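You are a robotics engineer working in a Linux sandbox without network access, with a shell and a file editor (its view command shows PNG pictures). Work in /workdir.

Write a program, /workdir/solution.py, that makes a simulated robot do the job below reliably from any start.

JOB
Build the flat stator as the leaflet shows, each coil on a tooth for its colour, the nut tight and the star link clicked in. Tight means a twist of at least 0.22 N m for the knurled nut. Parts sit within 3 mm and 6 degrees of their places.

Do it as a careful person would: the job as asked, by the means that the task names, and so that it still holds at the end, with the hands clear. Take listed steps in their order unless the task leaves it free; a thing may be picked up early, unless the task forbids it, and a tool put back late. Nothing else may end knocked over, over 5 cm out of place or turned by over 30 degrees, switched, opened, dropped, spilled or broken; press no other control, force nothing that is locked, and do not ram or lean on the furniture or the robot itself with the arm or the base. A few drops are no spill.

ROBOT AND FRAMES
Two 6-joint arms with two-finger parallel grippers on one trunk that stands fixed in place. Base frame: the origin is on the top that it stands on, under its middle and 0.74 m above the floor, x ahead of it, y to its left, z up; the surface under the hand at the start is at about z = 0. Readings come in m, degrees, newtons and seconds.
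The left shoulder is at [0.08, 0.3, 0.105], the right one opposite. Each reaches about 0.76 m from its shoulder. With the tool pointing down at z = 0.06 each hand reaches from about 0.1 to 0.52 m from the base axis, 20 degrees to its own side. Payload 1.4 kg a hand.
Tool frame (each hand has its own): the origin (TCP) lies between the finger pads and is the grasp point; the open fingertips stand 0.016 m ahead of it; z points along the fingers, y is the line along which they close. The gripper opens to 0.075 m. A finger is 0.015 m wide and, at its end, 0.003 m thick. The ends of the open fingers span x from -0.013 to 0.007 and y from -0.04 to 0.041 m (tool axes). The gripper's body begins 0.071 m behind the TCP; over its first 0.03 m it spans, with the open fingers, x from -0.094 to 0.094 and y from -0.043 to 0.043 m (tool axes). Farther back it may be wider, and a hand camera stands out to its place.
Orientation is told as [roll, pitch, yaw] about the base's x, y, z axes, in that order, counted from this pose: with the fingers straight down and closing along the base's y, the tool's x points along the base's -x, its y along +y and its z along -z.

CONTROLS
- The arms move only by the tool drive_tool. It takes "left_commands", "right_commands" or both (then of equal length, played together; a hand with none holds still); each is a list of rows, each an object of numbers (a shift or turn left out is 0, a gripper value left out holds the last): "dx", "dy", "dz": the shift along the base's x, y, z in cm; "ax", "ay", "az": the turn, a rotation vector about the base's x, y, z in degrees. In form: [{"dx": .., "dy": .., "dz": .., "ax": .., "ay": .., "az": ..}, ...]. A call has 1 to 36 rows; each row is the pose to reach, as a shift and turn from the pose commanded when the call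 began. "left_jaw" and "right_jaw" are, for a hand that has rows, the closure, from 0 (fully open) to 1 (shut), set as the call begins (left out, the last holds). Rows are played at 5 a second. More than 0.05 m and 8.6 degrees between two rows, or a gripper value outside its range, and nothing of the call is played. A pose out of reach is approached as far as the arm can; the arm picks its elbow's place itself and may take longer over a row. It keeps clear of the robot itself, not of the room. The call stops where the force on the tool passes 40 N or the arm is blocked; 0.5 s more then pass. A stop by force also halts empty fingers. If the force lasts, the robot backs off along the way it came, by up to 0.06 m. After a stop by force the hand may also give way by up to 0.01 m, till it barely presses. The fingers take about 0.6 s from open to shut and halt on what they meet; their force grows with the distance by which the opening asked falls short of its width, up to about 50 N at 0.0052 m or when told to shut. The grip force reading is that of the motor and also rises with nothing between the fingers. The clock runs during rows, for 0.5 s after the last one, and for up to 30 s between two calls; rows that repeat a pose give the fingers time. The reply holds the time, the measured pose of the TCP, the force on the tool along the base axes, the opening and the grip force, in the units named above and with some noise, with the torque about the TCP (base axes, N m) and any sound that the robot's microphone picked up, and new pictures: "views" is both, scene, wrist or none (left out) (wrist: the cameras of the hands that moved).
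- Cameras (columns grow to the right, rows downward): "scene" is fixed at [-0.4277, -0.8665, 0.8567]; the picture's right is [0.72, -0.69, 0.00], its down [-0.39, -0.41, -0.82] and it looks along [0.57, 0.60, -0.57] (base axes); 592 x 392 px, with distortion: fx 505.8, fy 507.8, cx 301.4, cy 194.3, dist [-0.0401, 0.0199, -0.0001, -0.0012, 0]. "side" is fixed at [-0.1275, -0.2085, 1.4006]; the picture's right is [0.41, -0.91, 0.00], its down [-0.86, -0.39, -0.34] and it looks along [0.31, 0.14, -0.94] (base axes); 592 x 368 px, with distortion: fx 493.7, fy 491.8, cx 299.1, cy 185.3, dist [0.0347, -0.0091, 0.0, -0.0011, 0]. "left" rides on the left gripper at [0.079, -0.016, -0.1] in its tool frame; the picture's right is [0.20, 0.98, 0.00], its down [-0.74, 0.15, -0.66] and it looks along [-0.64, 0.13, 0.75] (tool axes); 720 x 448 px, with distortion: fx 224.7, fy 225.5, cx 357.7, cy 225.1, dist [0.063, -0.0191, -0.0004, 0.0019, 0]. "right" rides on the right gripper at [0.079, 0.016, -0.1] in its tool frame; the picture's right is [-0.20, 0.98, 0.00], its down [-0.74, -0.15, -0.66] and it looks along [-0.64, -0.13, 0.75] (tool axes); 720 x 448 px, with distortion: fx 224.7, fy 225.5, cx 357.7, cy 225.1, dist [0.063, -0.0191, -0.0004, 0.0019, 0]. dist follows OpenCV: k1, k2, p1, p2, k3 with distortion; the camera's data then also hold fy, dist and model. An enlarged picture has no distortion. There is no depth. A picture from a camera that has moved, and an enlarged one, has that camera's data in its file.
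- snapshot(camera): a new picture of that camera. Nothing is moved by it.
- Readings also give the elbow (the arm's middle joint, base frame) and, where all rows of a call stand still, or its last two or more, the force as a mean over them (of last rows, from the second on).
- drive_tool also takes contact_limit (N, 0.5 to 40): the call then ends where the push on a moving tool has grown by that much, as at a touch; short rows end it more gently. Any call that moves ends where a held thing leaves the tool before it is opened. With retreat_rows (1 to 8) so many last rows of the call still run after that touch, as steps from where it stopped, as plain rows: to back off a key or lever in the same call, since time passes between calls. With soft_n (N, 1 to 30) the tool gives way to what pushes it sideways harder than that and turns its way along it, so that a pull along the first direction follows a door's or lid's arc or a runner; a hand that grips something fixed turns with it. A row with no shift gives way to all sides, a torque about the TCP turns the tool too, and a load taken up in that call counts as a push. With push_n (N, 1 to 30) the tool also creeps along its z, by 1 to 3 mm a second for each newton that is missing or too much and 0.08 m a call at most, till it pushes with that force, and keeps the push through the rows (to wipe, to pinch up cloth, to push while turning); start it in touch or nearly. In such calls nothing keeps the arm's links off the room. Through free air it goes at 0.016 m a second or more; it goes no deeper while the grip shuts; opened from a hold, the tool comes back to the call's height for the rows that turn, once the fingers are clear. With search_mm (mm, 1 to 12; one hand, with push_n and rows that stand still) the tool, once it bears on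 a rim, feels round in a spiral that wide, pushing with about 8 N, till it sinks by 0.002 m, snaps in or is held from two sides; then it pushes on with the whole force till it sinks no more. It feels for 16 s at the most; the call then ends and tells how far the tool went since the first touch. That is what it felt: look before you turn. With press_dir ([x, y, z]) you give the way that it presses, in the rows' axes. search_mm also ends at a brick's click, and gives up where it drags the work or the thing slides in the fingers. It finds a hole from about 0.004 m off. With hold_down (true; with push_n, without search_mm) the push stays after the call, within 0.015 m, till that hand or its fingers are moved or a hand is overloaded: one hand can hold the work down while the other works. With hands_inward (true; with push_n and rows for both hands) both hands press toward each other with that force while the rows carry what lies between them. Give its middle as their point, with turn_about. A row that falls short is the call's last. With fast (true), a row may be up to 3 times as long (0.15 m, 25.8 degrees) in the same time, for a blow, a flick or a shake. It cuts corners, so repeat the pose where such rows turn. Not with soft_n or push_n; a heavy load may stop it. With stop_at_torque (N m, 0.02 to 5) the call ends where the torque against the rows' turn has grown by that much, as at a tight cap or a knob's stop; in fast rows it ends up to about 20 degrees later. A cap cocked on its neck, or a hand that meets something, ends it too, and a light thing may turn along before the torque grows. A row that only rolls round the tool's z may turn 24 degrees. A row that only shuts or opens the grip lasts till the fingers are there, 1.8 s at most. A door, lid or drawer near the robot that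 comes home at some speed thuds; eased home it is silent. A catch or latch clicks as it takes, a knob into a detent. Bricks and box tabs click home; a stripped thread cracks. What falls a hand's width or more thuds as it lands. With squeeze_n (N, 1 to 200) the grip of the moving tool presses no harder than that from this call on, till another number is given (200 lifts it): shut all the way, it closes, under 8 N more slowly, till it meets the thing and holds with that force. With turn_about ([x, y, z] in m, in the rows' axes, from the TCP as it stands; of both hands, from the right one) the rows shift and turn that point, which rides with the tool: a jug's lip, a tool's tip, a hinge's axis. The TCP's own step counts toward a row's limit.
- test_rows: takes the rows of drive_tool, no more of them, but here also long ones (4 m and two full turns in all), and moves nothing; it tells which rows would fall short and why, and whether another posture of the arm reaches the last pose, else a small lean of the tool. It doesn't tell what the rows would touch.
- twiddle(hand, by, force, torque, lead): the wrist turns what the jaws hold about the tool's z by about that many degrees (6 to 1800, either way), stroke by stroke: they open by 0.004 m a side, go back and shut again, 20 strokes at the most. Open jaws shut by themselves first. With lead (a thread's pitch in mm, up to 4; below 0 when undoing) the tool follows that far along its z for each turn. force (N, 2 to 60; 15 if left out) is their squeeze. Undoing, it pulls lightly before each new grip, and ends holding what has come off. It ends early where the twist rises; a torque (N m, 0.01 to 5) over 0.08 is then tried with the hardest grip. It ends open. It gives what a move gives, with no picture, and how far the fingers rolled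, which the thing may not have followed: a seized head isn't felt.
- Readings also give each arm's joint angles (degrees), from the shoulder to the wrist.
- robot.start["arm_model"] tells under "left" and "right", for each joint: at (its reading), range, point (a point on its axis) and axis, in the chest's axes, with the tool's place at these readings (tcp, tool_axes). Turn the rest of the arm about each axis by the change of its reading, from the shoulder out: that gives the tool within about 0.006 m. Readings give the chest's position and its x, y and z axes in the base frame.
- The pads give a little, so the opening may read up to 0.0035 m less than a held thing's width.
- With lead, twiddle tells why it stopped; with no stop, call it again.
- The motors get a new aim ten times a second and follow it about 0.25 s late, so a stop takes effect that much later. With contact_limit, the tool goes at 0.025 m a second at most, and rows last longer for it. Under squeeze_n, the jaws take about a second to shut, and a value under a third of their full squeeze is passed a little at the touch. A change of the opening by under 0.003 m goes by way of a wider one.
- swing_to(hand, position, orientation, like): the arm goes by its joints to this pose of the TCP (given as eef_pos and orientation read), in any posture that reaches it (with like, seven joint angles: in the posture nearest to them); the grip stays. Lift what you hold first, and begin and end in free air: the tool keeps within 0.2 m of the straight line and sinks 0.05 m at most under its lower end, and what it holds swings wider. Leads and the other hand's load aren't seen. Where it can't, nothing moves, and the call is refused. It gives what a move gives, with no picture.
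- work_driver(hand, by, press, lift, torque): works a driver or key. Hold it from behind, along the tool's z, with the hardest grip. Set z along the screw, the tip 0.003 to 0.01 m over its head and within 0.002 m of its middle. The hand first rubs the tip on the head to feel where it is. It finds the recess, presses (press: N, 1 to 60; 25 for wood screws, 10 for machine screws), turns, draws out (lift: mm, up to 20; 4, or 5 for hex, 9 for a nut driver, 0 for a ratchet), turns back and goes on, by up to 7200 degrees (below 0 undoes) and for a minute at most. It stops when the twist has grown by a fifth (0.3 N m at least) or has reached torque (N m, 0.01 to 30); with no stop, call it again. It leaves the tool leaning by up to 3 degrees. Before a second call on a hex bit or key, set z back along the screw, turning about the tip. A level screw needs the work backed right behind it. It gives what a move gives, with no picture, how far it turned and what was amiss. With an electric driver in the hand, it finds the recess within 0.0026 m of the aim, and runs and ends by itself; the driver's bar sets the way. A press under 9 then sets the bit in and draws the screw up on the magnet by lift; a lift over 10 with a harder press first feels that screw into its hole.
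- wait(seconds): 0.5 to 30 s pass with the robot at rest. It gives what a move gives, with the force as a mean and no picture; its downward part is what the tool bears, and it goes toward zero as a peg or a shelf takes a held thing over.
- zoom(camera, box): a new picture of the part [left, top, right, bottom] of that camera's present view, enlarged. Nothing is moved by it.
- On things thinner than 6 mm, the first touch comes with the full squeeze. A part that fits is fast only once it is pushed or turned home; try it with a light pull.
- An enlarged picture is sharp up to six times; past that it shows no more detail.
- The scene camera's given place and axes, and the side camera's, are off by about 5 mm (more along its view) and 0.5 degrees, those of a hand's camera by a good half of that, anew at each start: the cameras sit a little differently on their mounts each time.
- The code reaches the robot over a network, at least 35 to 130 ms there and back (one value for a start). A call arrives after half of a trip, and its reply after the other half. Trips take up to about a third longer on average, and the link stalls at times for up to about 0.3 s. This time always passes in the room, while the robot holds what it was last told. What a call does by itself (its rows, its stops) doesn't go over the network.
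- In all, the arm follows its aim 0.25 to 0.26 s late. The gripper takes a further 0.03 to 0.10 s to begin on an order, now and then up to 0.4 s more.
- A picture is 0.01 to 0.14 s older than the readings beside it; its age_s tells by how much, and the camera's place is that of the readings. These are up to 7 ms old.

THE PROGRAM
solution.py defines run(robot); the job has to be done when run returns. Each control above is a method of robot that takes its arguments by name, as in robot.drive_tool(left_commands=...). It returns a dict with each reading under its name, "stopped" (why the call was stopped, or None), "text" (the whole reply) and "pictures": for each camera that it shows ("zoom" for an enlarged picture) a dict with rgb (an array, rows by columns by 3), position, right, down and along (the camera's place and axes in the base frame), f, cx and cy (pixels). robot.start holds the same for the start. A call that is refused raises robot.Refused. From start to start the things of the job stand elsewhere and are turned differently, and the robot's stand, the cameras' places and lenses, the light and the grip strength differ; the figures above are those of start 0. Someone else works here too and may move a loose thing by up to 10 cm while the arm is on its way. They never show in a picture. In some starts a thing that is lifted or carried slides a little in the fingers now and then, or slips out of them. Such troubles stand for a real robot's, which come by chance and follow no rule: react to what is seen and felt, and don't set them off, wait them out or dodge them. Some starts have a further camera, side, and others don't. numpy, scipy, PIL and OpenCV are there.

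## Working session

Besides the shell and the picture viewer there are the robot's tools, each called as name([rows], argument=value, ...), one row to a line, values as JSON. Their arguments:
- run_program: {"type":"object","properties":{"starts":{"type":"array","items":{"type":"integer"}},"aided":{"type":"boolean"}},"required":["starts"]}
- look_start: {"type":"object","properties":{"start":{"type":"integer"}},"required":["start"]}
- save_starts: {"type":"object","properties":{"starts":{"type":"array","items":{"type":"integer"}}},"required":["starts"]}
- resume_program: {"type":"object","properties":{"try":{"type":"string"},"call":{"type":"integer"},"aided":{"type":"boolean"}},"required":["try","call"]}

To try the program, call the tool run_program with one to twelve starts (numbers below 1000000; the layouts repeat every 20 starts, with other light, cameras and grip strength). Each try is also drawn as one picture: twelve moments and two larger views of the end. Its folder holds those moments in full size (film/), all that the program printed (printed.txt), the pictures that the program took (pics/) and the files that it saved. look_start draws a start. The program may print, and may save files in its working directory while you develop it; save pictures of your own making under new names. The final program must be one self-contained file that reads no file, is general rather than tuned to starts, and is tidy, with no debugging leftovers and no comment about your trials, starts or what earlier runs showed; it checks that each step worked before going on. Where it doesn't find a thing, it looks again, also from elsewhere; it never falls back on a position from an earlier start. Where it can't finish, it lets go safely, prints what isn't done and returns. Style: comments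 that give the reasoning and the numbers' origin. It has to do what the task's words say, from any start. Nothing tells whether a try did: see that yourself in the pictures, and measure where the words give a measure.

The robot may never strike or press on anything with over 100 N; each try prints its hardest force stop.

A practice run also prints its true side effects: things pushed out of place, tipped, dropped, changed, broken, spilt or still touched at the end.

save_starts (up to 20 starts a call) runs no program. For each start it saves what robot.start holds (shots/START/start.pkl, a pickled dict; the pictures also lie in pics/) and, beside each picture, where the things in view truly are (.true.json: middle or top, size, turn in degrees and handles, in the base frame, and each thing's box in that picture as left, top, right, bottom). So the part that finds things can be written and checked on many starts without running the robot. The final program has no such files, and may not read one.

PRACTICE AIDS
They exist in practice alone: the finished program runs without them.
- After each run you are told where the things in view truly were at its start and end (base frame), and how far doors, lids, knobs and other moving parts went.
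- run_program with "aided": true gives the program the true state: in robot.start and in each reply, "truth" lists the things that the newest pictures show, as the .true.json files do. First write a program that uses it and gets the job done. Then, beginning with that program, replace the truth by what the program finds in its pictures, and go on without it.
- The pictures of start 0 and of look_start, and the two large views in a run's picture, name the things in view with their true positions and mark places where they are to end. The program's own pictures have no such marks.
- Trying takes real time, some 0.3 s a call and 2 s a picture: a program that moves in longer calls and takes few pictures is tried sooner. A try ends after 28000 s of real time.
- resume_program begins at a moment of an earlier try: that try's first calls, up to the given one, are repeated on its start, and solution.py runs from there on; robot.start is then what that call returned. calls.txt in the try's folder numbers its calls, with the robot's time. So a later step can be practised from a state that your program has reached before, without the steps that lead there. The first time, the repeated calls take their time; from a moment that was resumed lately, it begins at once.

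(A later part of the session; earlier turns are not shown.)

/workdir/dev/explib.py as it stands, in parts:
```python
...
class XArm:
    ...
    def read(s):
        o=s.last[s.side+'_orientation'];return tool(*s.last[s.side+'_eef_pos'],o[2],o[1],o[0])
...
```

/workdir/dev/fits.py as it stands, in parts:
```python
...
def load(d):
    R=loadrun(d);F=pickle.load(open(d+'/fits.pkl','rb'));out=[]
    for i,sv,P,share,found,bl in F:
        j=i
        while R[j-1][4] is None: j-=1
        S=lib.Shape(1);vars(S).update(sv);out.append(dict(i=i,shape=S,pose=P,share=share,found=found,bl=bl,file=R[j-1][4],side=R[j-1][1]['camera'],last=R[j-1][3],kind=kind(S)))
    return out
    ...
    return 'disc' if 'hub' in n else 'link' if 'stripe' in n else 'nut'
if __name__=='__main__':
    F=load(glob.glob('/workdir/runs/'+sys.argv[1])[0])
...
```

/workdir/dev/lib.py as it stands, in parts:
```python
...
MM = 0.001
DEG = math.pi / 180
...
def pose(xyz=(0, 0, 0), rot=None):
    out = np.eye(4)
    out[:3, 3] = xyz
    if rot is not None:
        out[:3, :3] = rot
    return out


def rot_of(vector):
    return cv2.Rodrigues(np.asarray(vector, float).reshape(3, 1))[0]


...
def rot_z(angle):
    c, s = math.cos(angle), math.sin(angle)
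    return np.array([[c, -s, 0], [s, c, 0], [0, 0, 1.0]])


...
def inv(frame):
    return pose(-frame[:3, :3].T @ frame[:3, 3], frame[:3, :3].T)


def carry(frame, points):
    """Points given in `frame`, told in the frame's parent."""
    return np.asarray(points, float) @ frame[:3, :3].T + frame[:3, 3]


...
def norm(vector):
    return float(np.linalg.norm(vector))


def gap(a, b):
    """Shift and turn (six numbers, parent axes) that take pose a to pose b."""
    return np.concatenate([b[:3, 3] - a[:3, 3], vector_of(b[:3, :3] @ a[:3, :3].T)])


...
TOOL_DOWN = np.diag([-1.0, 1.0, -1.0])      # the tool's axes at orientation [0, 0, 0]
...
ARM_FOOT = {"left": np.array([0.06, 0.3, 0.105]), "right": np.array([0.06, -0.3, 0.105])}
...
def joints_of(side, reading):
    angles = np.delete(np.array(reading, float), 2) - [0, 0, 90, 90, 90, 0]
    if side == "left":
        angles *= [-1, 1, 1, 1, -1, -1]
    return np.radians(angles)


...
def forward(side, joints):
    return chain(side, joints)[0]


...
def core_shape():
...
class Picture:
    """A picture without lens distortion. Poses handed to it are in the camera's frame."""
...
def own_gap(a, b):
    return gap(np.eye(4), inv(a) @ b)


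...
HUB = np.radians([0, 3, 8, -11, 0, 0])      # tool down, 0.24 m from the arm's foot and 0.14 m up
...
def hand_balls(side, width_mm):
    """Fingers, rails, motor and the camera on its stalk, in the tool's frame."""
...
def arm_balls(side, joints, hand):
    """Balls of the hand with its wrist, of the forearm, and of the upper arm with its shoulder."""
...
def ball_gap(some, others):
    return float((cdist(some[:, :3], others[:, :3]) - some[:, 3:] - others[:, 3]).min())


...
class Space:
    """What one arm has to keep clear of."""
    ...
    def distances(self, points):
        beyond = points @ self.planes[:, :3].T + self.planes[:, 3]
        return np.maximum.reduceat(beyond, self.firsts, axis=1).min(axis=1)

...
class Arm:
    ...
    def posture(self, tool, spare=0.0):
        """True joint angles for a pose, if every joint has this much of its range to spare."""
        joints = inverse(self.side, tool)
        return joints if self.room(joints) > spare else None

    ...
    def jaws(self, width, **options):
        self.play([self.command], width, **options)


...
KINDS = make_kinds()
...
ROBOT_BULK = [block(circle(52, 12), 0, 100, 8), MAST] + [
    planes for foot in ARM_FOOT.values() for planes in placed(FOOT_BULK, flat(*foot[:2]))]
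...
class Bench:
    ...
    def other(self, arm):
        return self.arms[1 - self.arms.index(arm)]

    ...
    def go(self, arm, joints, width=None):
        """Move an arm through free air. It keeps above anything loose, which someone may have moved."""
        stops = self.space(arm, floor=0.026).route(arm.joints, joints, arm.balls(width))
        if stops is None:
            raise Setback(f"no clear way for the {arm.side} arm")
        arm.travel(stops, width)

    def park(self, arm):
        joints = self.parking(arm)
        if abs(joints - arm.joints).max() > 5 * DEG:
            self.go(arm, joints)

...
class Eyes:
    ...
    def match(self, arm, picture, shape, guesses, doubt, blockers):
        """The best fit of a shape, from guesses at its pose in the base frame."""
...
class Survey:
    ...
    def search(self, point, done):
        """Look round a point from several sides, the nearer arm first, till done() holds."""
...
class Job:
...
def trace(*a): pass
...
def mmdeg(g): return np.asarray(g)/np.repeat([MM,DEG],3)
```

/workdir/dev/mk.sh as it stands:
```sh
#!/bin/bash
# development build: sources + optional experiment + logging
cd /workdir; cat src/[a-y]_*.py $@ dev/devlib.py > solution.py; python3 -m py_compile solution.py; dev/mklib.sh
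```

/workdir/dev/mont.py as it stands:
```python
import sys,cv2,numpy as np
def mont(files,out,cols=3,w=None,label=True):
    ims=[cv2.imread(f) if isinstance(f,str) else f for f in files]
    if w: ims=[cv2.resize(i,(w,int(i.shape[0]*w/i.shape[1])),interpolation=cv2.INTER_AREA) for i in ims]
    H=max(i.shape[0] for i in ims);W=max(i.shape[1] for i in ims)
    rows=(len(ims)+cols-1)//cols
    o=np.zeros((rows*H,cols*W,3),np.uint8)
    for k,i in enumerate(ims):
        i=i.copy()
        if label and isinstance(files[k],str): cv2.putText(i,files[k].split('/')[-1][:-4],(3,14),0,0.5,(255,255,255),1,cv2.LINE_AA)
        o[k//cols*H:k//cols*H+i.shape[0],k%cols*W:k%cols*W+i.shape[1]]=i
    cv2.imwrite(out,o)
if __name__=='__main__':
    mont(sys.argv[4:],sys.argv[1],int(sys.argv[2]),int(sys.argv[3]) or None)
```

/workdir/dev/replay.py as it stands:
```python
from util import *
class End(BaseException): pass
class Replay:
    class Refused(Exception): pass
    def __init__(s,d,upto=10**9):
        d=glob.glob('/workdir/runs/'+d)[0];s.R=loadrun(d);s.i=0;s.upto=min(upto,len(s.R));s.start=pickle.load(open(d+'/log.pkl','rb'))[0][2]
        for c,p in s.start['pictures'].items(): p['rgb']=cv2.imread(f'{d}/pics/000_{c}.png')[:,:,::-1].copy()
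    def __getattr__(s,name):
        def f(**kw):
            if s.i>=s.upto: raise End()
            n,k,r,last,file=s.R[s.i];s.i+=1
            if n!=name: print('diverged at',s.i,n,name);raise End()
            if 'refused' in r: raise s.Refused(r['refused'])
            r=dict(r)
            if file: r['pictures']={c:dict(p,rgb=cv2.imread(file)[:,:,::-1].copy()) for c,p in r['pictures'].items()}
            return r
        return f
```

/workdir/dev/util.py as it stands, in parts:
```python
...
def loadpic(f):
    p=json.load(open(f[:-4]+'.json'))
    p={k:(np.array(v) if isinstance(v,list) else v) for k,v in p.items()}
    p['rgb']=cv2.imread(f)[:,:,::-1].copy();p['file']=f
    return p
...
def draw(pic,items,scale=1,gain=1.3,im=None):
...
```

```bash
cd /workdir/dev; cat > why.py <<'E'
"""why.py NNN[_startS] [lines before]: setbacks, stops and sounds of a run"""
from util import *;import re
n=int(sys.argv[2]) if len(sys.argv)>2 else 1
for d in sorted(glob.glob(f'/workdir/runs/{sys.argv[1]}'+('' if '_' in sys.argv[1] else '_*')),key=lambda d:int(d.split('start')[1])):
    if not os.path.exists(d+'/log.pkl'): continue
    C=pickle.load(open(d+'/log.pkl','rb'));T=open(d+'/trace.txt').read().splitlines();E=[]
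    for i,(name,kw,r) in enumerate(C):
        x=[l for l in r.get('text','').splitlines() if not re.match(r'(t:|left_|right_|chest|.*joints allow|picture|.*\.png)',l)] if name not in('zoom','snapshot','start') else []
        if r.get('stopped') or x or 'refused' in r:
            s='left' if 'left_commands' in kw or kw.get('hand')=='left' else 'right'
            E.append((i,0,f"{i}   <{s} {r.get(s+'_eef_pos')} w{r.get(s+'_width')} {r.get('stopped') or ''} {r.get('refused','')} {' '.join(x)}"[:260]))
    keep=set()
    for k,l in enumerate(T):
        if 'SETBACK' in l: keep|=set(range(max(0,k-n),k+1))
        if 'SLID' in l or 'NOTE' in l: keep.add(k)
    E+=[(int(T[k].split()[0]),k+1,T[k][:150]) for k in keep]
    print('==',d[14:],len(C),'calls')
    for e in sorted(E): print(e[2])
E
python3 why.py 012
```

```text
== 012_start0 365 calls
139  shut 33.30 [-0.3 -0.4 -0.5]
140   <right [0.187, -0.0222, 0.0627] w0.0 stopped in row 5 (right hand): the held thing left the tool; the commanded pose is now the measured one  stopped in row 5 (right hand): the held thing left the tool; the commanded pose is now the measured one
140 SETBACK the red coil has slipped
311  SLID [ 3.2  0.6 -3.6  1.6  2.3  0.8]
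314  SLID [-3.3 -0.6  3.7 -1.6 -2.4 -0.8]
== 012_start1 381 calls
356  home [ 0.2 -0.5  0.4  0.2 -0.1 -0. ] [ 1.  -1.2  3.3]
361 SETBACK the core can't be made out
== 012_start2 327 calls
== 012_start3 360 calls
103 STATE
105   <left [0.1054, 0.1565, 0.067] w0.0462   left hand out of reach, approached as far as the arm can: row 20 (row 20: the arm would meet the robot's body; short by 0.013 m and 8.0 degrees)
105 SETBACK the left arm was stopped on its way
114  SLID [ 1.9  0.3  2.3 -0.8 -0.1  0. ]
133 STATE
134   <right [0.0794, 0.1513, 0.0692] w0.0456   right hand out of reach, approached as far as the arm can: row 18 (row 18: the arm would meet the robot's body; short by 0.004 m and 1.0 degrees)
134 SETBACK the right arm was stopped on its way
142  SLID [-2.6  0.4 -1.3 -1.3  0.2 -0. ]
174  SLID [-1.8  0.3 -1.9 -0.3  0.8 -0.3]
272  SLID [ 2.4 -0.1 -1.1  0.5  0.2  0.3]
300  SLID [-1.1  0.1 -2.6  1.   0.9  0.7]
334  SLID [ 2.2  0.2 -1.2 -0.5  0.8 -0.6]
359  seated [-0.1  0.5  2.5 -1.9  1.2 -0.6]
359 SETBACK the blue coil does not sit
359 SETBACK no way to take a blue coil to its place
359 SETBACK no way to take a blue coil to its place
359 SETBACK no way to take a blue coil to its place
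359 SETBACK no way to take a blue coil to its place
359 SETBACK no way to take a blue coil to its place
== 012_start4 350 calls
111  SLID [-2.5  0.4 -1.3 -0.2 -0.7  0.3]
300  seated [-0.1  0.2  2.2 -3.5  2.4 -1. ]
300 SETBACK the blue coil does not sit
349 STATE
349 SETBACK no way to take a blue coil to its place
349 SETBACK no way to take a blue coil to its place
349 SETBACK no way to take a blue coil to its place
349 SETBACK no way to take a blue coil to its place
349 SETBACK no way to take a blue coil to its place
349 SETBACK no way to take a blue coil to its place
== 012_start5 387 calls
159  held 33.20 [ 0.5  0.6  1.5  0.3 -0.2 -0.1]
160   <left [0.3962, 0.3249, 0.0795] w0.0 stopped in row 8 (left hand): the held thing left the tool; the commanded pose is now the measured one  stopped in row 8 (left hand): the held thing left the tool; the commanded pose is now the measured one
160 SETBACK the left arm was stopped on its way
195  SLID [-3.5  0.1  3.3 -0.2 -0.2 -0.1]
234  SLID [-0.5  0.6  2.9 -0.1  0.7  0. ]
298  SLID [-1.5 -0.3  2.8  0.4  0.4 -0.3]
326  SLID [-1.1  0.7  2.6  0.1  0.2 -0.2]
376  SLID [-0.5  0.   2.9  0.5  0.9  0.6]
== 012_start6 135 calls
123 STATE
125   <left [0.1371, 0.2124, 0.0703] w0.0465   left hand out of reach, approached as far as the arm can: row 16 (row 16: the arm would meet the robot's body; short by 0.009 m and 6.0 degrees)
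125 SETBACK the left arm was stopped on its way
128   <right [0.1153, 0.2061, 0.0759] w0.0462   right hand out of reach, approached as far as the arm can: row 7 (row 7: the arm would meet the robot's body; short by 0.005 m and 0.0 degrees)
128 SETBACK the right arm was stopped on its way
131   <left [0.1321, 0.2134, 0.0694] w0.0463   left hand out of reach, approached as far as the arm can: row 16 (row 16: the arm would meet the robot's body; short by 0.003 m and 2.0 degrees)
131 SETBACK the left arm was stopped on its way
132   <left [0.1323, 0.2137, 0.0693] w0.0462   left hand out of reach, approached as far as the arm can: row 1 (row 1: the arm would meet the robot's body; short by 0.003 m and 7.0 degrees)
132 SETBACK the left arm was stopped on its way
133   <left [0.1323, 0.2138, 0.0693] w0.0462   left hand out of reach, approached as far as the arm can: row 1 (row 1: the arm would meet the robot's body; short by 0.003 m and 7.0 degrees)
133 SETBACK the left arm was stopped on its way
134   <left [0.1322, 0.2137, 0.0692] w0.0464   left hand out of reach, approached as far as the arm can: row 1 (row 1: the arm would meet the robot's body; short by 0.002 m and 5.0 degrees)
134 SETBACK the left arm was stopped on its way
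== 012_start7 329 calls
70 STATE
72 SETBACK the red coil is not where it was
300 STATE
303 SETBACK the clamp disc is not where it was
```

```bash
cd /workdir/dev; cat > t.py <<'E'
from util import *;from lib import *
for d,calls in (('010_start2',[172]),('012_start3',[105,134]),('012_start6',[125,128,131,134])):
    C=pickle.load(open(f'../runs/{d}/log.pkl','rb'))
    for i in calls:
        n,kw,r=C[i];side='left' if 'left_commands' in kw else 'right';o='right' if side=='left' else 'left'
        j=joints_of(side,r[side+'_joint angles']);out=[]
        for w in(46,75):
            fr,fo,up=arm_balls(side,j,hand_balls(side,w));ot=np.vstack(arm_balls(o,joints_of(o,r[o+'_joint angles']),hand_balls(o,w)))
            b=np.vstack([fr,fo]);S=Space(side,ROBOT_BULK[:2],np.array([[0,0,9,.01]]));S2=Space(side,ROBOT_BULK[2:],np.array([[0,0,9,.01]]))
            D=cdist(fr[:,:3],up[:,:3])-fr[:,3:]-up[:,3];a,bb=np.unravel_index(D.argmin(),D.shape)
            out.append((np.array([ball_gap(fr,up),ball_gap(b,ot),(S.distances(b[:,:3])-b[:,3]).min(),(S2.distances(b[:,:3])-b[:,3]).min()])*1e3).round())
        print(d,i,side,np.degrees(j).round(),*out,(carry(inv(forward(side,j)),fr[a,:3])*1e3).round(),bb)
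E
python3 t.py; python3 fits.py 012_start0 311 314; cp m.png a1.png; python3 fits.py 012_start3 359 142; cp m.png a2.png;  python3 fits.py 012_start1 361 355; cp m.png a3.png; python3 -c "
import cv2,numpy as np
cv2.imwrite('m.png',np.vstack([cv2.imread(f'a{i}.png') for i in (1,2,3)]))"
```

```text
010_start2 172 right [ 25. -31.  50. -20.  -0.  34.] [ 12. 441. 138.  26.] [  3. 427. 138.  20.] [ -2. -50. -55.] 0
012_start3 105 left [-76. -25.  46. -24.  10.  62.] [ 46. 328.  46.  19.] [ 33. 328.  46.  11.] [ -2. -50. -55.] 0
012_start3 134 right [ 89.  34. -18. -29.  17.  55.] [207.  32.  27.  19.] [207.  31.  27.  11.] [ -44.    0. -175.] 8
012_start6 125 left [-64.   5.  36. -11.  -7.  13.] [ 15. 286.  84.  14.] [ 15. 286.  78.   8.] [  88.  -16. -113.] 5
012_start6 128 right [ 81.  27.  -2. -66.  -9.  -8.] [236.  37.  47.  17.] [236.  39.  47.  18.] [ -44.    0. -175.] 8
012_start6 131 left [-68.   5.  37. -11.  -8.  14.] [ 14. 277.  70.  10.] [ 14. 277.  70.   7.] [  89.  -16. -113.] 5
012_start6 134 left [-68.   4.  37. -11.  -8.  15.] [ 15. 277.  70.  10.] [ 15. 277.  70.   7.] [  88.  -16. -112.] 5Traceback (most recent call last):
  File "/workdir/dev/fits.py", line 22, in <module>
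    G=[f for f in F if f['i']==i];im=draw(lib.Picture(loadpic(G[0]['file'])),[(f['shape'],f['pose'],f['bl']) for f in G])
                                                              ~^^^
IndexError: list index out of range
```

View /workdir/dev/m.png

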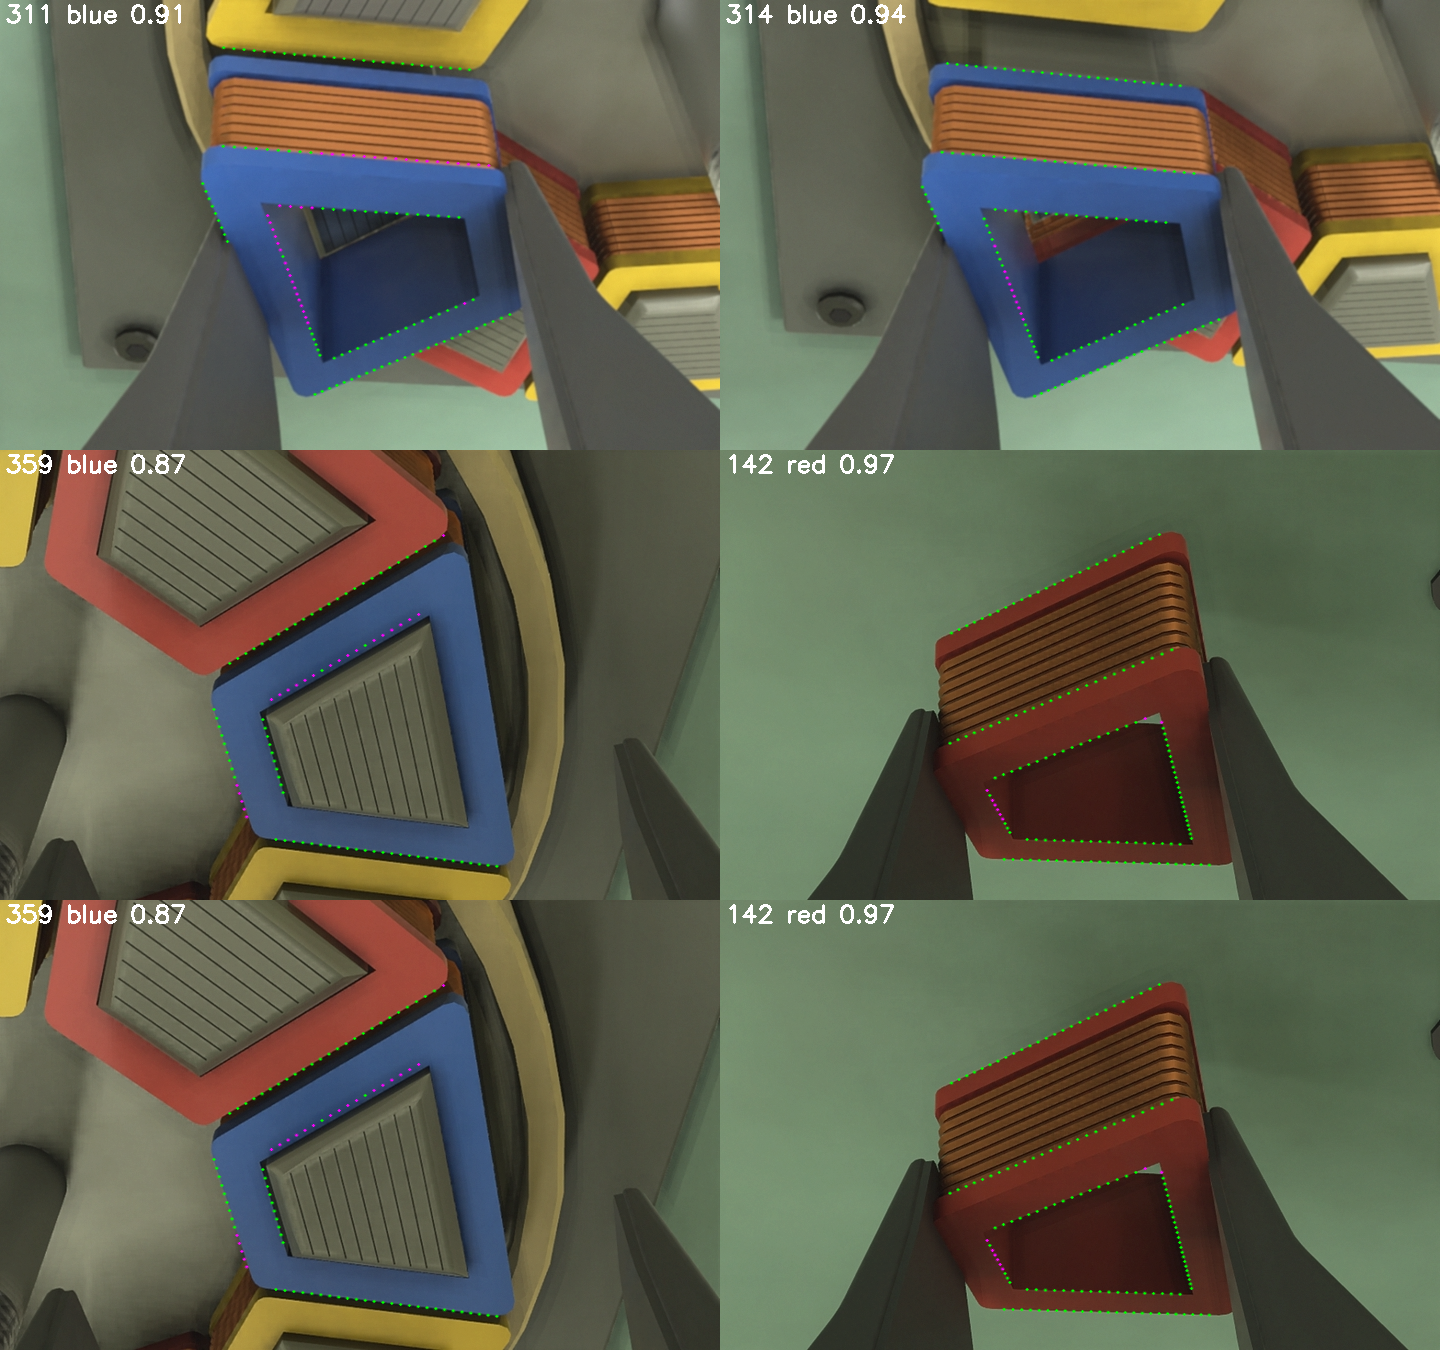

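```bash
cd /workdir; cp dev/lib.py dev/lib012.py; cat > exp/e8.py <<'E'

def run(robot):
    job = Job(robot); B = job.bench
    out = []
    for arm in B.arms: B.park(arm)
    for arm in B.arms:
      B.go(arm, HUB)
      for width in (0.075, 0.046):
        arm.jaws(width); n = 0; dice = np.random.default_rng(len(arm.side))
        while n < (25 if width > .07 else 220):
            foot = ARM_FOOT[arm.side]; s = np.sign(foot[1])
            p = np.array([dice.uniform(0.04, 0.14), s * (dice.uniform(0.08, 0.47) if n % 3 else dice.uniform(-.26, -0.08))]); a = math.atan2(*(p - foot[:2])[::-1])
            rot = rot_z(a + dice.uniform(-2, 2)) @ rot_of([dice.uniform(-.2, .2), dice.uniform(-.6, .6), 0]) @ TOOL_DOWN
            z = dice.uniform(0.02, 0.03)
            way = [arm.posture(pose([p[0] + u * (n % 2) * .8, p[1], z + u * (1 - .6 * (n % 2))], rot), 2 * DEG) for u in np.linspace(.09, 0, 30)]
            if any(q is None for q in way): continue
            n += 1
            h = np.r_[way[0][0] * .7, HUB[1:5], way[0][5]]
            way = list(np.linspace(arm.joints, h, 5)[1:]) + list(np.linspace(h, way[0], 4)[1:3]) + way
            steps = [gap(arm.command, forward(arm.side, j)) * np.repeat([100, 1 / DEG], 3) for j in way]
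            rows = [dict(zip(("dx", "dy", "dz", "ax", "ay", "az"), s.tolist())) for s in steps]
            try: t = robot.test_rows(**{arm.side + "_commands": rows})["text"]
            except robot.Refused as e: t = "REF " + str(e)
            out.append((arm.side, way, t, width, B.other(arm).joints))
      B.park(arm)
    _pk.dump(out, open("rows.pkl", "wb"))
E
dev/mk.sh exp/e8.py
cat > dev/harvest.py <<'E'
"""replay run 012 with its own code and keep every match() input"""
from replay import *;import lib012 as lib,inspect
out=[]
for s in range(8):
    R=Replay(f'012_start{s}');orig=lib.Eyes.match
    def match(self,arm,picture,shape,guesses,doubt,blockers):
        fit=orig(self,arm,picture,shape,guesses,doubt,blockers)
        st=[f.function for f in inspect.stack(0)[1:5]]
        kind=[k for k,v in lib.KINDS.items() if v.shape is shape]+['core']
        out.append(dict(s=s,i=R.i,file=R.R[R.i-1][4],gains=self.gains[arm],kind=kind[0],frames=[lib.inv(arm.camera)@g for g in guesses],doubt=doubt,bl=blockers,tag=[t for t in st if t in('leave','see_load','off_seat','pick','spot_parts','find_core','spot_core')][0],seen=fit.seen,share=fit.share,found=fit.found))
        return fit
    lib.Eyes.match=match
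    try: lib.run(R)
    except End: pass
    lib.Eyes.match=orig;print(s,R.i,len(R.R),flush=True)
pickle.dump(out,open('matches.pkl','wb'))
E
cat dev/mklib.sh; cd dev; (python3 harvest.py > h.txt 2>&1 &)
```

```text
#!/bin/bash
cd /workdir; (cat src/[a-y]_*.py; echo 'def trace(*a): pass'; echo 'def trace_state(*a): pass'; echo 'def trace_fit(*a): pass'; echo 'def mmdeg(g): return np.asarray(g)/np.repeat([MM,DEG],3)') > dev/lib.py
```

run_program(starts=[2], aided=true)

```text
start 2: the program crashed; ended at 3 s after 1 calls; force stops 0; side effects: none; picture: runs/013_start2/film.png
truly, at the start (base frame, m): coil middle [0.074, 0.127, 0.01], turned -52.0 degrees; coil middle [0.134, -0.233, 0.01], turned 83.0 degrees; coil middle [0.208, 0.294, 0.01], turned 168.0 degrees; coil middle [0.21, -0.342, 0.01], turned -20.0 degrees; coil middle [0.11, -0.027, 0.01], turned -72.0 degrees; coil middle [0.33, -0.2, 0.01], turned 79.0 degrees; coil middle [0.354, 0.094, 0.01], turned 179.0 degrees; coil middle [0.396, -0.053, 0.01], turned 171.0 degrees; coil middle [0.219, -0.209, 0.01], turned -27.0 degrees; clamp disc middle [0.352, 0.356, 0.008], turned -28.0 degrees; knurled nut middle [0.316, -0.339, 0.007], turned 0.0 degrees; star link middle [0.372, -0.263, 0.012], turned 176.0 degrees; work gloves middle [0.524, 0.398, 0.013], turned -82.0 degrees; leaflet middle [0.536, -0.034, 0.133], turned -90.0 degrees; stator core middle [0.255, -0.05, 0.031], turned -90.0 degrees
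truly, at the end (base frame, m): coil middle [0.074, 0.127, 0.01], turned -52.0 degrees; coil middle [0.134, -0.233, 0.01], turned 83.0 degrees; coil middle [0.208, 0.294, 0.01], turned 168.0 degrees; coil middle [0.21, -0.342, 0.01], turned -20.0 degrees; coil middle [0.11, -0.027, 0.01], turned -72.0 degrees; coil middle [0.33, -0.2, 0.01], turned 79.0 degrees; coil middle [0.354, 0.094, 0.01], turned 179.0 degrees; coil middle [0.396, -0.053, 0.01], turned 171.0 degrees; coil middle [0.219, -0.209, 0.01], turned -27.0 degrees; clamp disc middle [0.352, 0.356, 0.008], turned -28.0 degrees; knurled nut middle [0.316, -0.339, 0.007], turned 0.0 degrees; star link middle [0.372, -0.263, 0.012], turned 176.0 degrees; leaflet middle [0.536, -0.034, 0.133], turned -90.0 degrees; stator core middle [0.255, -0.05, 0.031], turned -90.0 degrees; work gloves middle [0.524, 0.398, 0.013], turned -82.0 degrees
calls 2 wall 2 cpu 0
Traceback (most recent call last):
  File "solution.py", line 1642, in run
    try: _main(_L)
         ~~~~~^^^^
  File "solution.py", line 1591, in run
    for arm in B.arms: B.park(arm)
                       ~~~~~~^^^^^
  File "solution.py", line 940, in park
    self.go(arm, joints)
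    ~~~~~~~^^^^^^^^^^^^^
  File "solution.py", line 935, in go
    arm.travel(stops, width)
    ~~~~~~~~~~^^^^^^^^^^^^^^
  File "solution.py", line 778, in travel
    raise Setback(f"the {self.side} arm was stopped on its way")
<run_path>.Setback: the left arm was stopped on its way
```

```bash
cd /workdir; (cd dev; python3 why.py 013); sed -i 's/^    out = \[\]/    out = []; B.core = flat(0.268, -0.05)/' exp/e8.py; dev/mk.sh exp/e8.py
```

```text
== 013_start2 2 calls
1   <left [0.2265, 0.4786, 0.1412] w0.0751 stopped in row 12 (left hand): the arm was blocked (forearm on something outside); the commanded pose is now the measured one  the left forearm leant on something, up to 14 N stops so far: 1 stopped in row 12 (left ha
```

run_program(starts=[2], aided=true)

```text
start 2: the program ran to its end; ended at 37 s after 500 calls; force stops 0; side effects: none; picture: runs/014_start2/film.png
truly, at the start (base frame, m): coil middle [0.074, 0.127, 0.01], turned -52.0 degrees; coil middle [0.134, -0.233, 0.01], turned 83.0 degrees; coil middle [0.208, 0.294, 0.01], turned 168.0 degrees; coil middle [0.21, -0.342, 0.01], turned -20.0 degrees; coil middle [0.11, -0.027, 0.01], turned -72.0 degrees; coil middle [0.33, -0.2, 0.01], turned 79.0 degrees; coil middle [0.354, 0.094, 0.01], turned 179.0 degrees; coil middle [0.396, -0.053, 0.01], turned 171.0 degrees; coil middle [0.219, -0.209, 0.01], turned -27.0 degrees; clamp disc middle [0.352, 0.356, 0.008], turned -28.0 degrees; knurled nut middle [0.316, -0.339, 0.007], turned 0.0 degrees; star link middle [0.372, -0.263, 0.012], turned 176.0 degrees; work gloves middle [0.524, 0.398, 0.013], turned -82.0 degrees; leaflet middle [0.536, -0.034, 0.133], turned -90.0 degrees; stator core middle [0.255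, -0.05, 0.031], turned -90.0 degrees
truly, at the end (base frame, m): coil middle [0.074, 0.127, 0.01], turned -52.0 degrees; coil middle [0.134, -0.233, 0.01], turned 83.0 degrees; coil middle [0.208, 0.294, 0.01], turned 168.0 degrees; coil middle [0.21, -0.342, 0.01], turned -20.0 degrees; coil middle [0.11, -0.027, 0.01], turned -72.0 degrees; coil middle [0.33, -0.2, 0.01], turned 79.0 degrees; coil middle [0.354, 0.094, 0.01], turned 179.0 degrees; coil middle [0.396, -0.053, 0.01], turned 171.0 degrees; coil middle [0.219, -0.209, 0.01], turned -27.0 degrees; clamp disc middle [0.352, 0.356, 0.008], turned -28.0 degrees; knurled nut middle [0.316, -0.339, 0.007], turned 0.0 degrees; star link middle [0.372, -0.263, 0.012], turned 176.0 degrees; work gloves middle [0.524, 0.398, 0.013], turned -82.0 degrees; stator core middle [0.255, -0.05, 0.031], turned -90.0 degrees
calls 501 wall 205 cpu 4
```

```bash
cd /workdir/dev; cat h.txt | grep -v Setback; cat > t.py <<'E'
from util import *;from lib import *;import re,collections
O=pickle.load(open('../runs/014_start2/rows.pkl','rb'))
def first(t):
    m=re.search(r'\(row (\d+): ([^;)]*)',t);return (int(m.group(1))-1,m.group(2)) if m else (35,'ok')
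for side in('left','right'):
    print([first(o[2])[0] for o in O if o[0]==side and o[3]>.07]);print([first(o[2])[0] for o in O if o[0]==side and o[3]<.07][:25])
print(collections.Counter(first(o[2])[1] for o in O))
D=[]
for side,way,t,w,oj in O:
    k,why=first(t)
    if w>.07 or k<7 or not(why=='ok' or 'meet' in why): continue
    o='left' if side=='right' else 'right'
    D.append((side,why!='ok',(way[k]+way[k-1])/2 if why!='ok' else way[k],np.vstack(arm_balls(o,oj,hand_balls(o,75)))))
for side,way,t in pickle.load(open('../runs/011_start2/rows.pkl','rb')):
    k,why=first(t);o='left' if side=='right' else 'right'
    if why=='ok' or 'meet' in why: D.append((side,why!='ok',(way[k]+way[k-1])/2 if why!='ok' else way[k],np.vstack(arm_balls(o,HUB,hand_balls(o,75)))))
pickle.dump(D,open('body.pkl','wb'))
rows=[]
for side,hit,j,ot in D[:-254]:
    if not hit: continue
    fr,fo,up=arm_balls(side,j,hand_balls(side,75));b=np.vstack([fr,fo])
    S=Space(side,ROBOT_BULK[:2],np.array([[0,0,9,.01]]));S2=Space(side,ROBOT_BULK[2:],np.array([[0,0,9,.01]]))
    g=np.array([ball_gap(fr,up),ball_gap(b,ot),(S.distances(b[:,:3])-b[:,3]).min(),(S2.distances(b[:,:3])-b[:,3]).min()])*1e3
    i=(S2.distances(b[:,:3])-b[:,3]).argmin()
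    rows.append((g.min(),g.argmin(),g.round(),(b[i,:3]*1e3).round(),(carry(inv(forward(side,j)),b[i,:3])*1e3).round()))
for a in range(4): print(a,np.percentile([r[0] for r in rows if r[1]==a]+[0],[0,25,50,75,90,100]).round(),sum(r[1]==a for r in rows))
for r in sorted(rows,key=lambda r:-r[0])[:30]: print(*r[1:])
E
python3 t.py
```

```text
0 364 364
1 380 380
2 326 326
3 359 359
4 349 349
5 386 386
6 134 134
7 328 328
[35, 35, 30, 35, 10, 6, 20, 6, 35, 4, 35, 5, 35, 12, 35, 22, 21, 35, 35, 35, 35, 18, 17, 6, 22]
[35, 35, 35, 35, 19, 9, 24, 6, 35, 4, 35, 5, 35, 12, 35, 15, 21, 35, 35, 35, 35, 35, 27, 6, 35]
[35, 35, 35, 34, 35, 8, 6, 34, 9, 32, 14, 17, 35, 16, 8, 35, 3, 12, 6, 6, 35, 35, 11, 16, 6]
[35, 35, 35, 35, 35, 9, 6, 35, 9, 35, 21, 27, 35, 17, 8, 35, 3, 35, 6, 6, 35, 35, 13, 16, 6]
Counter({"the arm would meet the robot's body": 246, 'ok': 200, 'joint 6 at its end (1 is at the shoulder': 18, 'the arm would meet the other arm': 14, 'joint 4 at its end (1 is at the shoulder': 10, 'joint 4, 6 at its end (1 is at the shoulder': 2})
0 [-16.  -9.  -3.   1.   4.  12.] 87
1 [-4. -2.  0.  2.  3.  4.] 2
2 [-47. -24. -19.  -5.   1.  23.] 25
3 [-12.  -5.   0.   6.  12.  16.] 49
2 [217.  36.  23.  23.] [122. 201.  78.] [-44. -48. -43.]
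3 [187.  18.  72.  16.] [  86. -182.   41.] [ 5. 39. 10.]
3 [233.  48.  23.  14.] [ 112. -199.   57.] [-21.  40.  -4.]
3 [ 20. 343.  76.  13.] [  83. -209.   59.] [ 3. 39. 15.]
3 [207.  26.  30.  12.] [  51. -221.   59.] [  3. -39.  15.]
3 [ 12. 422. 118.  12.] [ 66. 396.  59.] [  3. -39.  15.]
0 [ 12. 406. 141.  15.] [  83. -384.   62.] [ 3. 39. 15.]
3 [ 32. 450. 178.  12.] [  63. -408.   58.] [ -8. -39.  15.]
3 [169.  17.  55.  11.] [  69. -187.   56.] [-16. -40.   3.]
3 [ 42. 481. 203.  10.] [  79. -407.   57.] [-8. 39. 15.]
3 [209.  13.  70.  10.] [ 88. 187.  57.] [-21.  40.  -4.]
3 [148.  29.  10.   9.] [  78. -185.   64.] [-44.  48. -43.]
0 [  9. 336.  37.  12.] [ 56. 222.  58.] [  3. -39.  15.]
0 [  9. 405. 103.  33.] [131. 432.  77.] [  5. -39.  10.]
3 [210.  40.  50.   9.] [ 104. -205.   55.] [ 3. 39. 15.]
3 [ 28. 359. 106.   8.] [ 106. -245.   20.] [  3. -39.  15.]
0 [  8. 365.  92.  11.] [ 108. -228.   58.] [  5. -39.  10.]
0 [  7. 340.  77.  17.] [  61. -214.   63.] [-8. 39. 15.]
2 [205.  42.   7.  13.] [  80. -188.   59.] [-2. 39. 15.]
0 [  7. 316.  35.  12.] [  51. -221.   58.] [-8. 39. 15.]
0 [  7. 444. 159.  12.] [  90. -370.   58.] [ -8. -39.  15.]
0 [  6. 477. 190.  27.] [ 98. 364. 147.] [  78.  -16. -100.]
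3 [  6. 403.  75.   6.] [ 74. 403.  52.] [ 3. 39. 15.]
3 [151.  22.   6.   6.] [  92. -191.   53.] [-26.  41. -11.]
3 [ 30. 327.  30.   5.] [105. 192.  60.] [-44. -48. -43.]
0 [  5. 374.  76.  40.] [137. 167.  85.] [ 3. 39. 15.]
3 [198.  21.  40.   4.] [ 104. -221.   52.] [  5. -41. -11.]
1 [187.   4.  20.  11.] [ 105. -218.   66.] [-44.  48. -43.]
0 [  4. 481. 201.  22.] [ 122. -427.   66.] [  4. -43. -20.]
3 [ 12. 359.  40.   3.] [ 59. 195.  47.] [  3. -39.  15.]
```

```bash
cd /workdir/dev; cat > t.py <<'E'
from util import *;from lib import *
from scipy.optimize import differential_evolution as de
D=pickle.load(open('body.pkl','rb'));X=[]
for n,(side,hit,j,ot) in enumerate(D):
    w=46 if n<len(D)-254 else 75
    fr,fo,up=arm_balls(side,j,hand_balls(side,w));S=Space(side,ROBOT_BULK[:2],np.array([[0,0,9,.01]]))
    b=np.vstack([fr,fo]);g=min(ball_gap(fr,up)-.009,ball_gap(b,ot)-.005,(S.distances(b[:,:3])-b[:,3]).min()+.008)
    P=np.c_[abs(fr[:,0]-.06),abs(abs(fr[:,1])-.3),fr[:,2:]]*1e3
    if g>0.002 or not hit: X.append((hit,P))
H=np.array([x[0] for x in X]);P=np.array([x[1] for x in X]);print(H.sum(),len(H))
def dist(p):
    q=P[...,:3]-p[:3];return (np.linalg.norm(np.maximum(q,0),axis=2)+np.minimum(q.max(2),0)-p[3]-P[...,3]).min(1)
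def cost(p):
    d=dist(p);return abs(d[H]).sum()+np.maximum(-d[~H],0).sum()
r=de(cost,[(0,60),(50,130),(0,80),(0,60)],seed=0,maxiter=40);print(r.x,r.fun);d=dist(r.x);print(np.sort(d[H]).round());print(np.sort(d[~H])[:15].round())
E
python3 t.py
```

```text
73 339
[22.34 94.15 42.59 16.53] 541.8595822703732
[ -8.  -6.  -6.  -5.  -5.  -4.  -4.  -4.  -4.  -4.  -4.  -4.  -3.  -3.  -3.  -3.  -3.  -3.  -3.  -3.  -2.  -2.  -2.  -1.  -1.  -1.  -1.  -1.  -1.  -1.  -1.  -1.  -0.
  -0.   0.   0.   0.   0.   1.   1.   1.   1.   1.   1.   1.   1.   1.   2.   2.   2.   3.   3.   3.   3.   4.   4.   4.   5.   5.   5.   6.   6.   6.   7.   7.   9.
   9.  10.  11.  14.  98.  99. 101.]
[-4. -3. -1.  0.  0.  0.  1.  1.  2.  4.  6.  6.  6.  7.  7.]
```

```bash
cd /workdir/dev; cat > evalfit.py <<'E'
from util import *;import lib,collections
from lib import MM,DEG
M=pickle.load(open('matches.pkl','rb'))
class A: camera=np.eye(4)
core=lib.core_shape()
def refit(m,frames=None):
    pic=lib.Picture(loadpic(m['file']),m['gains']);S=core if m['kind']=='core' else lib.KINDS[m['kind']].shape
    f=lib.Eyes.match(None,A,pic,S,frames or m['frames'],m['doubt'],m['bl']);f.pic=pic;f.shape=S;return f
def show(L):
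    ims=[]
    for m in L:
        f=refit(m);im=draw(f.pic,[(f.shape,f.pose,m['bl'])]);cv2.putText(im,f"{m['s']}/{m['i']} {f.share:.2f}",(5,22),0,.8,(255,255,255),2);ims.append(im)
    mont(ims,'m.png',min(3,len(ims)),480)
if __name__=='__main__':
    if sys.argv[1]=='show': show([m for m in M if f"{m['s']}/{m['i']}" in sys.argv[2:]]);sys.exit()
    for tag in sys.argv[1].split(','):
      for kinds in sys.argv[2:]:
        R=[]
        for m in M:
            if m['tag']==tag and m['kind'] in kinds:
                f=refit(m);g=lib.mmdeg(lib.own_gap(m['frames'][0] if tag=='leave' and kinds!='core' else m['seen'],f.pose))
                R.append((lib.norm(g[:3]),f.share,m['share'],f"{m['s']}/{m['i']}",g.round(1),f.found))
        if not R: continue
        print(tag,kinds,len(R),'dev',np.percentile([r[0] for r in R],[50,90,100]),'share',np.percentile([r[1] for r in R],[0,5,50]),'old',np.percentile([r[2] for r in R],[0,5,50]))
        print('  far',[(r[3],round(r[0],1)) for r in sorted(R,key=lambda r:-r[0])[:5]],'weak',[(r[3],round(r[1],2),r[5]) for r in sorted(R,key=lambda r:r[1])[:4]])
E
time python3 evalfit.py leave,see_load red yellow blue disc core;
```

```text
leave red 23 dev [0.71 0.95 1.09] share [0.88 0.95 1.  ] old [0.88 0.95 1.  ]
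  far [('5/94', 1.1), ('7/121', 1.0), ('0/162', 1.0), ('2/136', 0.9), ('5/125', 0.9)] weak [('2/109', 0.88, 83), ('4/167', 0.95, 80), ('7/100', 0.96, 90), ('5/151', 0.98, 92)]
leave yellow 21 dev [0.85 0.99 1.08] share [0.84 0.96 1.  ] old [0.84 0.96 1.  ]
  far [('1/222', 1.1), ('0/212', 1.0), ('0/257', 1.0), ('7/189', 1.0), ('4/191', 0.9)] weak [('5/211', 0.84, 109), ('2/180', 0.96, 81), ('2/219', 0.98, 103), ('1/222', 0.99, 90)]
leave blue 21 dev [1.28 2.08 2.55] share [0.68 0.86 1.  ] old [0.68 0.86 1.  ]
  far [('3/359', 2.6), ('4/300', 2.2), ('5/365', 2.1), ('1/276', 2.1), ('2/270', 1.9)] weak [('4/300', 0.68, 92), ('0/276', 0.86, 111), ('3/359', 0.87, 82), ('2/270', 0.88, 123)]
leave disc 5 dev [0.68 0.85 0.86] share [0.84 0.84 0.86] old [0.84 0.84 0.86]
  far [('5/386', 0.9), ('1/380', 0.8), ('0/364', 0.7), ('2/326', 0.6), ('7/328', 0.4)] weak [('2/326', 0.84, 131), ('0/364', 0.86, 145), ('7/328', 0.86, 134), ('1/380', 0.89, 144)]
leave core 72 dev [0. 0. 0.] share [0.5  0.85 0.92] old [0.5  0.85 0.92]
  far [('0/96', 0.0), ('0/119', 0.0), ('0/161', 0.0), ('0/183', 0.0), ('0/211', 0.0)] weak [('1/360', 0.5, 121), ('1/361', 0.58, 149), ('5/385', 0.82, 192), ('7/327', 0.84, 255)]
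see_load red 106 dev [0. 0. 0.] share [0.87 0.94 1.  ] old [0.87 0.94 1.  ]
  far [('0/84', 0.0), ('0/87', 0.0), ('0/90', 0.0), ('0/104', 0.0), ('0/107', 0.0)] weak [('2/117', 0.87, 138), ('6/76', 0.88, 127), ('0/149', 0.92, 133), ('5/81', 0.92, 137)]
see_load yellow 99 dev [0. 0. 0.] share [0.88 0.92 1.  ] old [0.88 0.92 1.  ]
  far [('0/168', 0.0), ('0/171', 0.0), ('0/174', 0.0), ('0/177', 0.0), ('0/193', 0.0)] weak [('2/170', 0.88, 129), ('4/175', 0.9, 132), ('7/173', 0.91, 112), ('2/173', 0.92, 134)]
see_load blue 108 dev [0. 0. 0.] share [0.83 0.92 1.  ] old [0.83 0.92 1.  ]
  far [('0/263', 0.0), ('0/266', 0.0), ('0/269', 0.0), ('0/285', 0.0), ('0/288', 0.0)] weak [('7/256', 0.83, 123), ('1/307', 0.86, 126), ('3/300', 0.89, 110), ('0/311', 0.91, 134)]
see_load disc 22 dev [0. 0. 0.] share [0.74 0.89 0.93] old [0.74 0.89 0.93]
  far [('0/342', 0.0), ('0/345', 0.0), ('0/348', 0.0), ('0/351', 0.0), ('0/354', 0.0)] weak [('5/373', 0.74, 105), ('5/379', 0.88, 130), ('7/321', 0.9, 128), ('2/316', 0.9, 131)]
real	0m16.051s
user	0m15.701s
sys	0m0.682s
```

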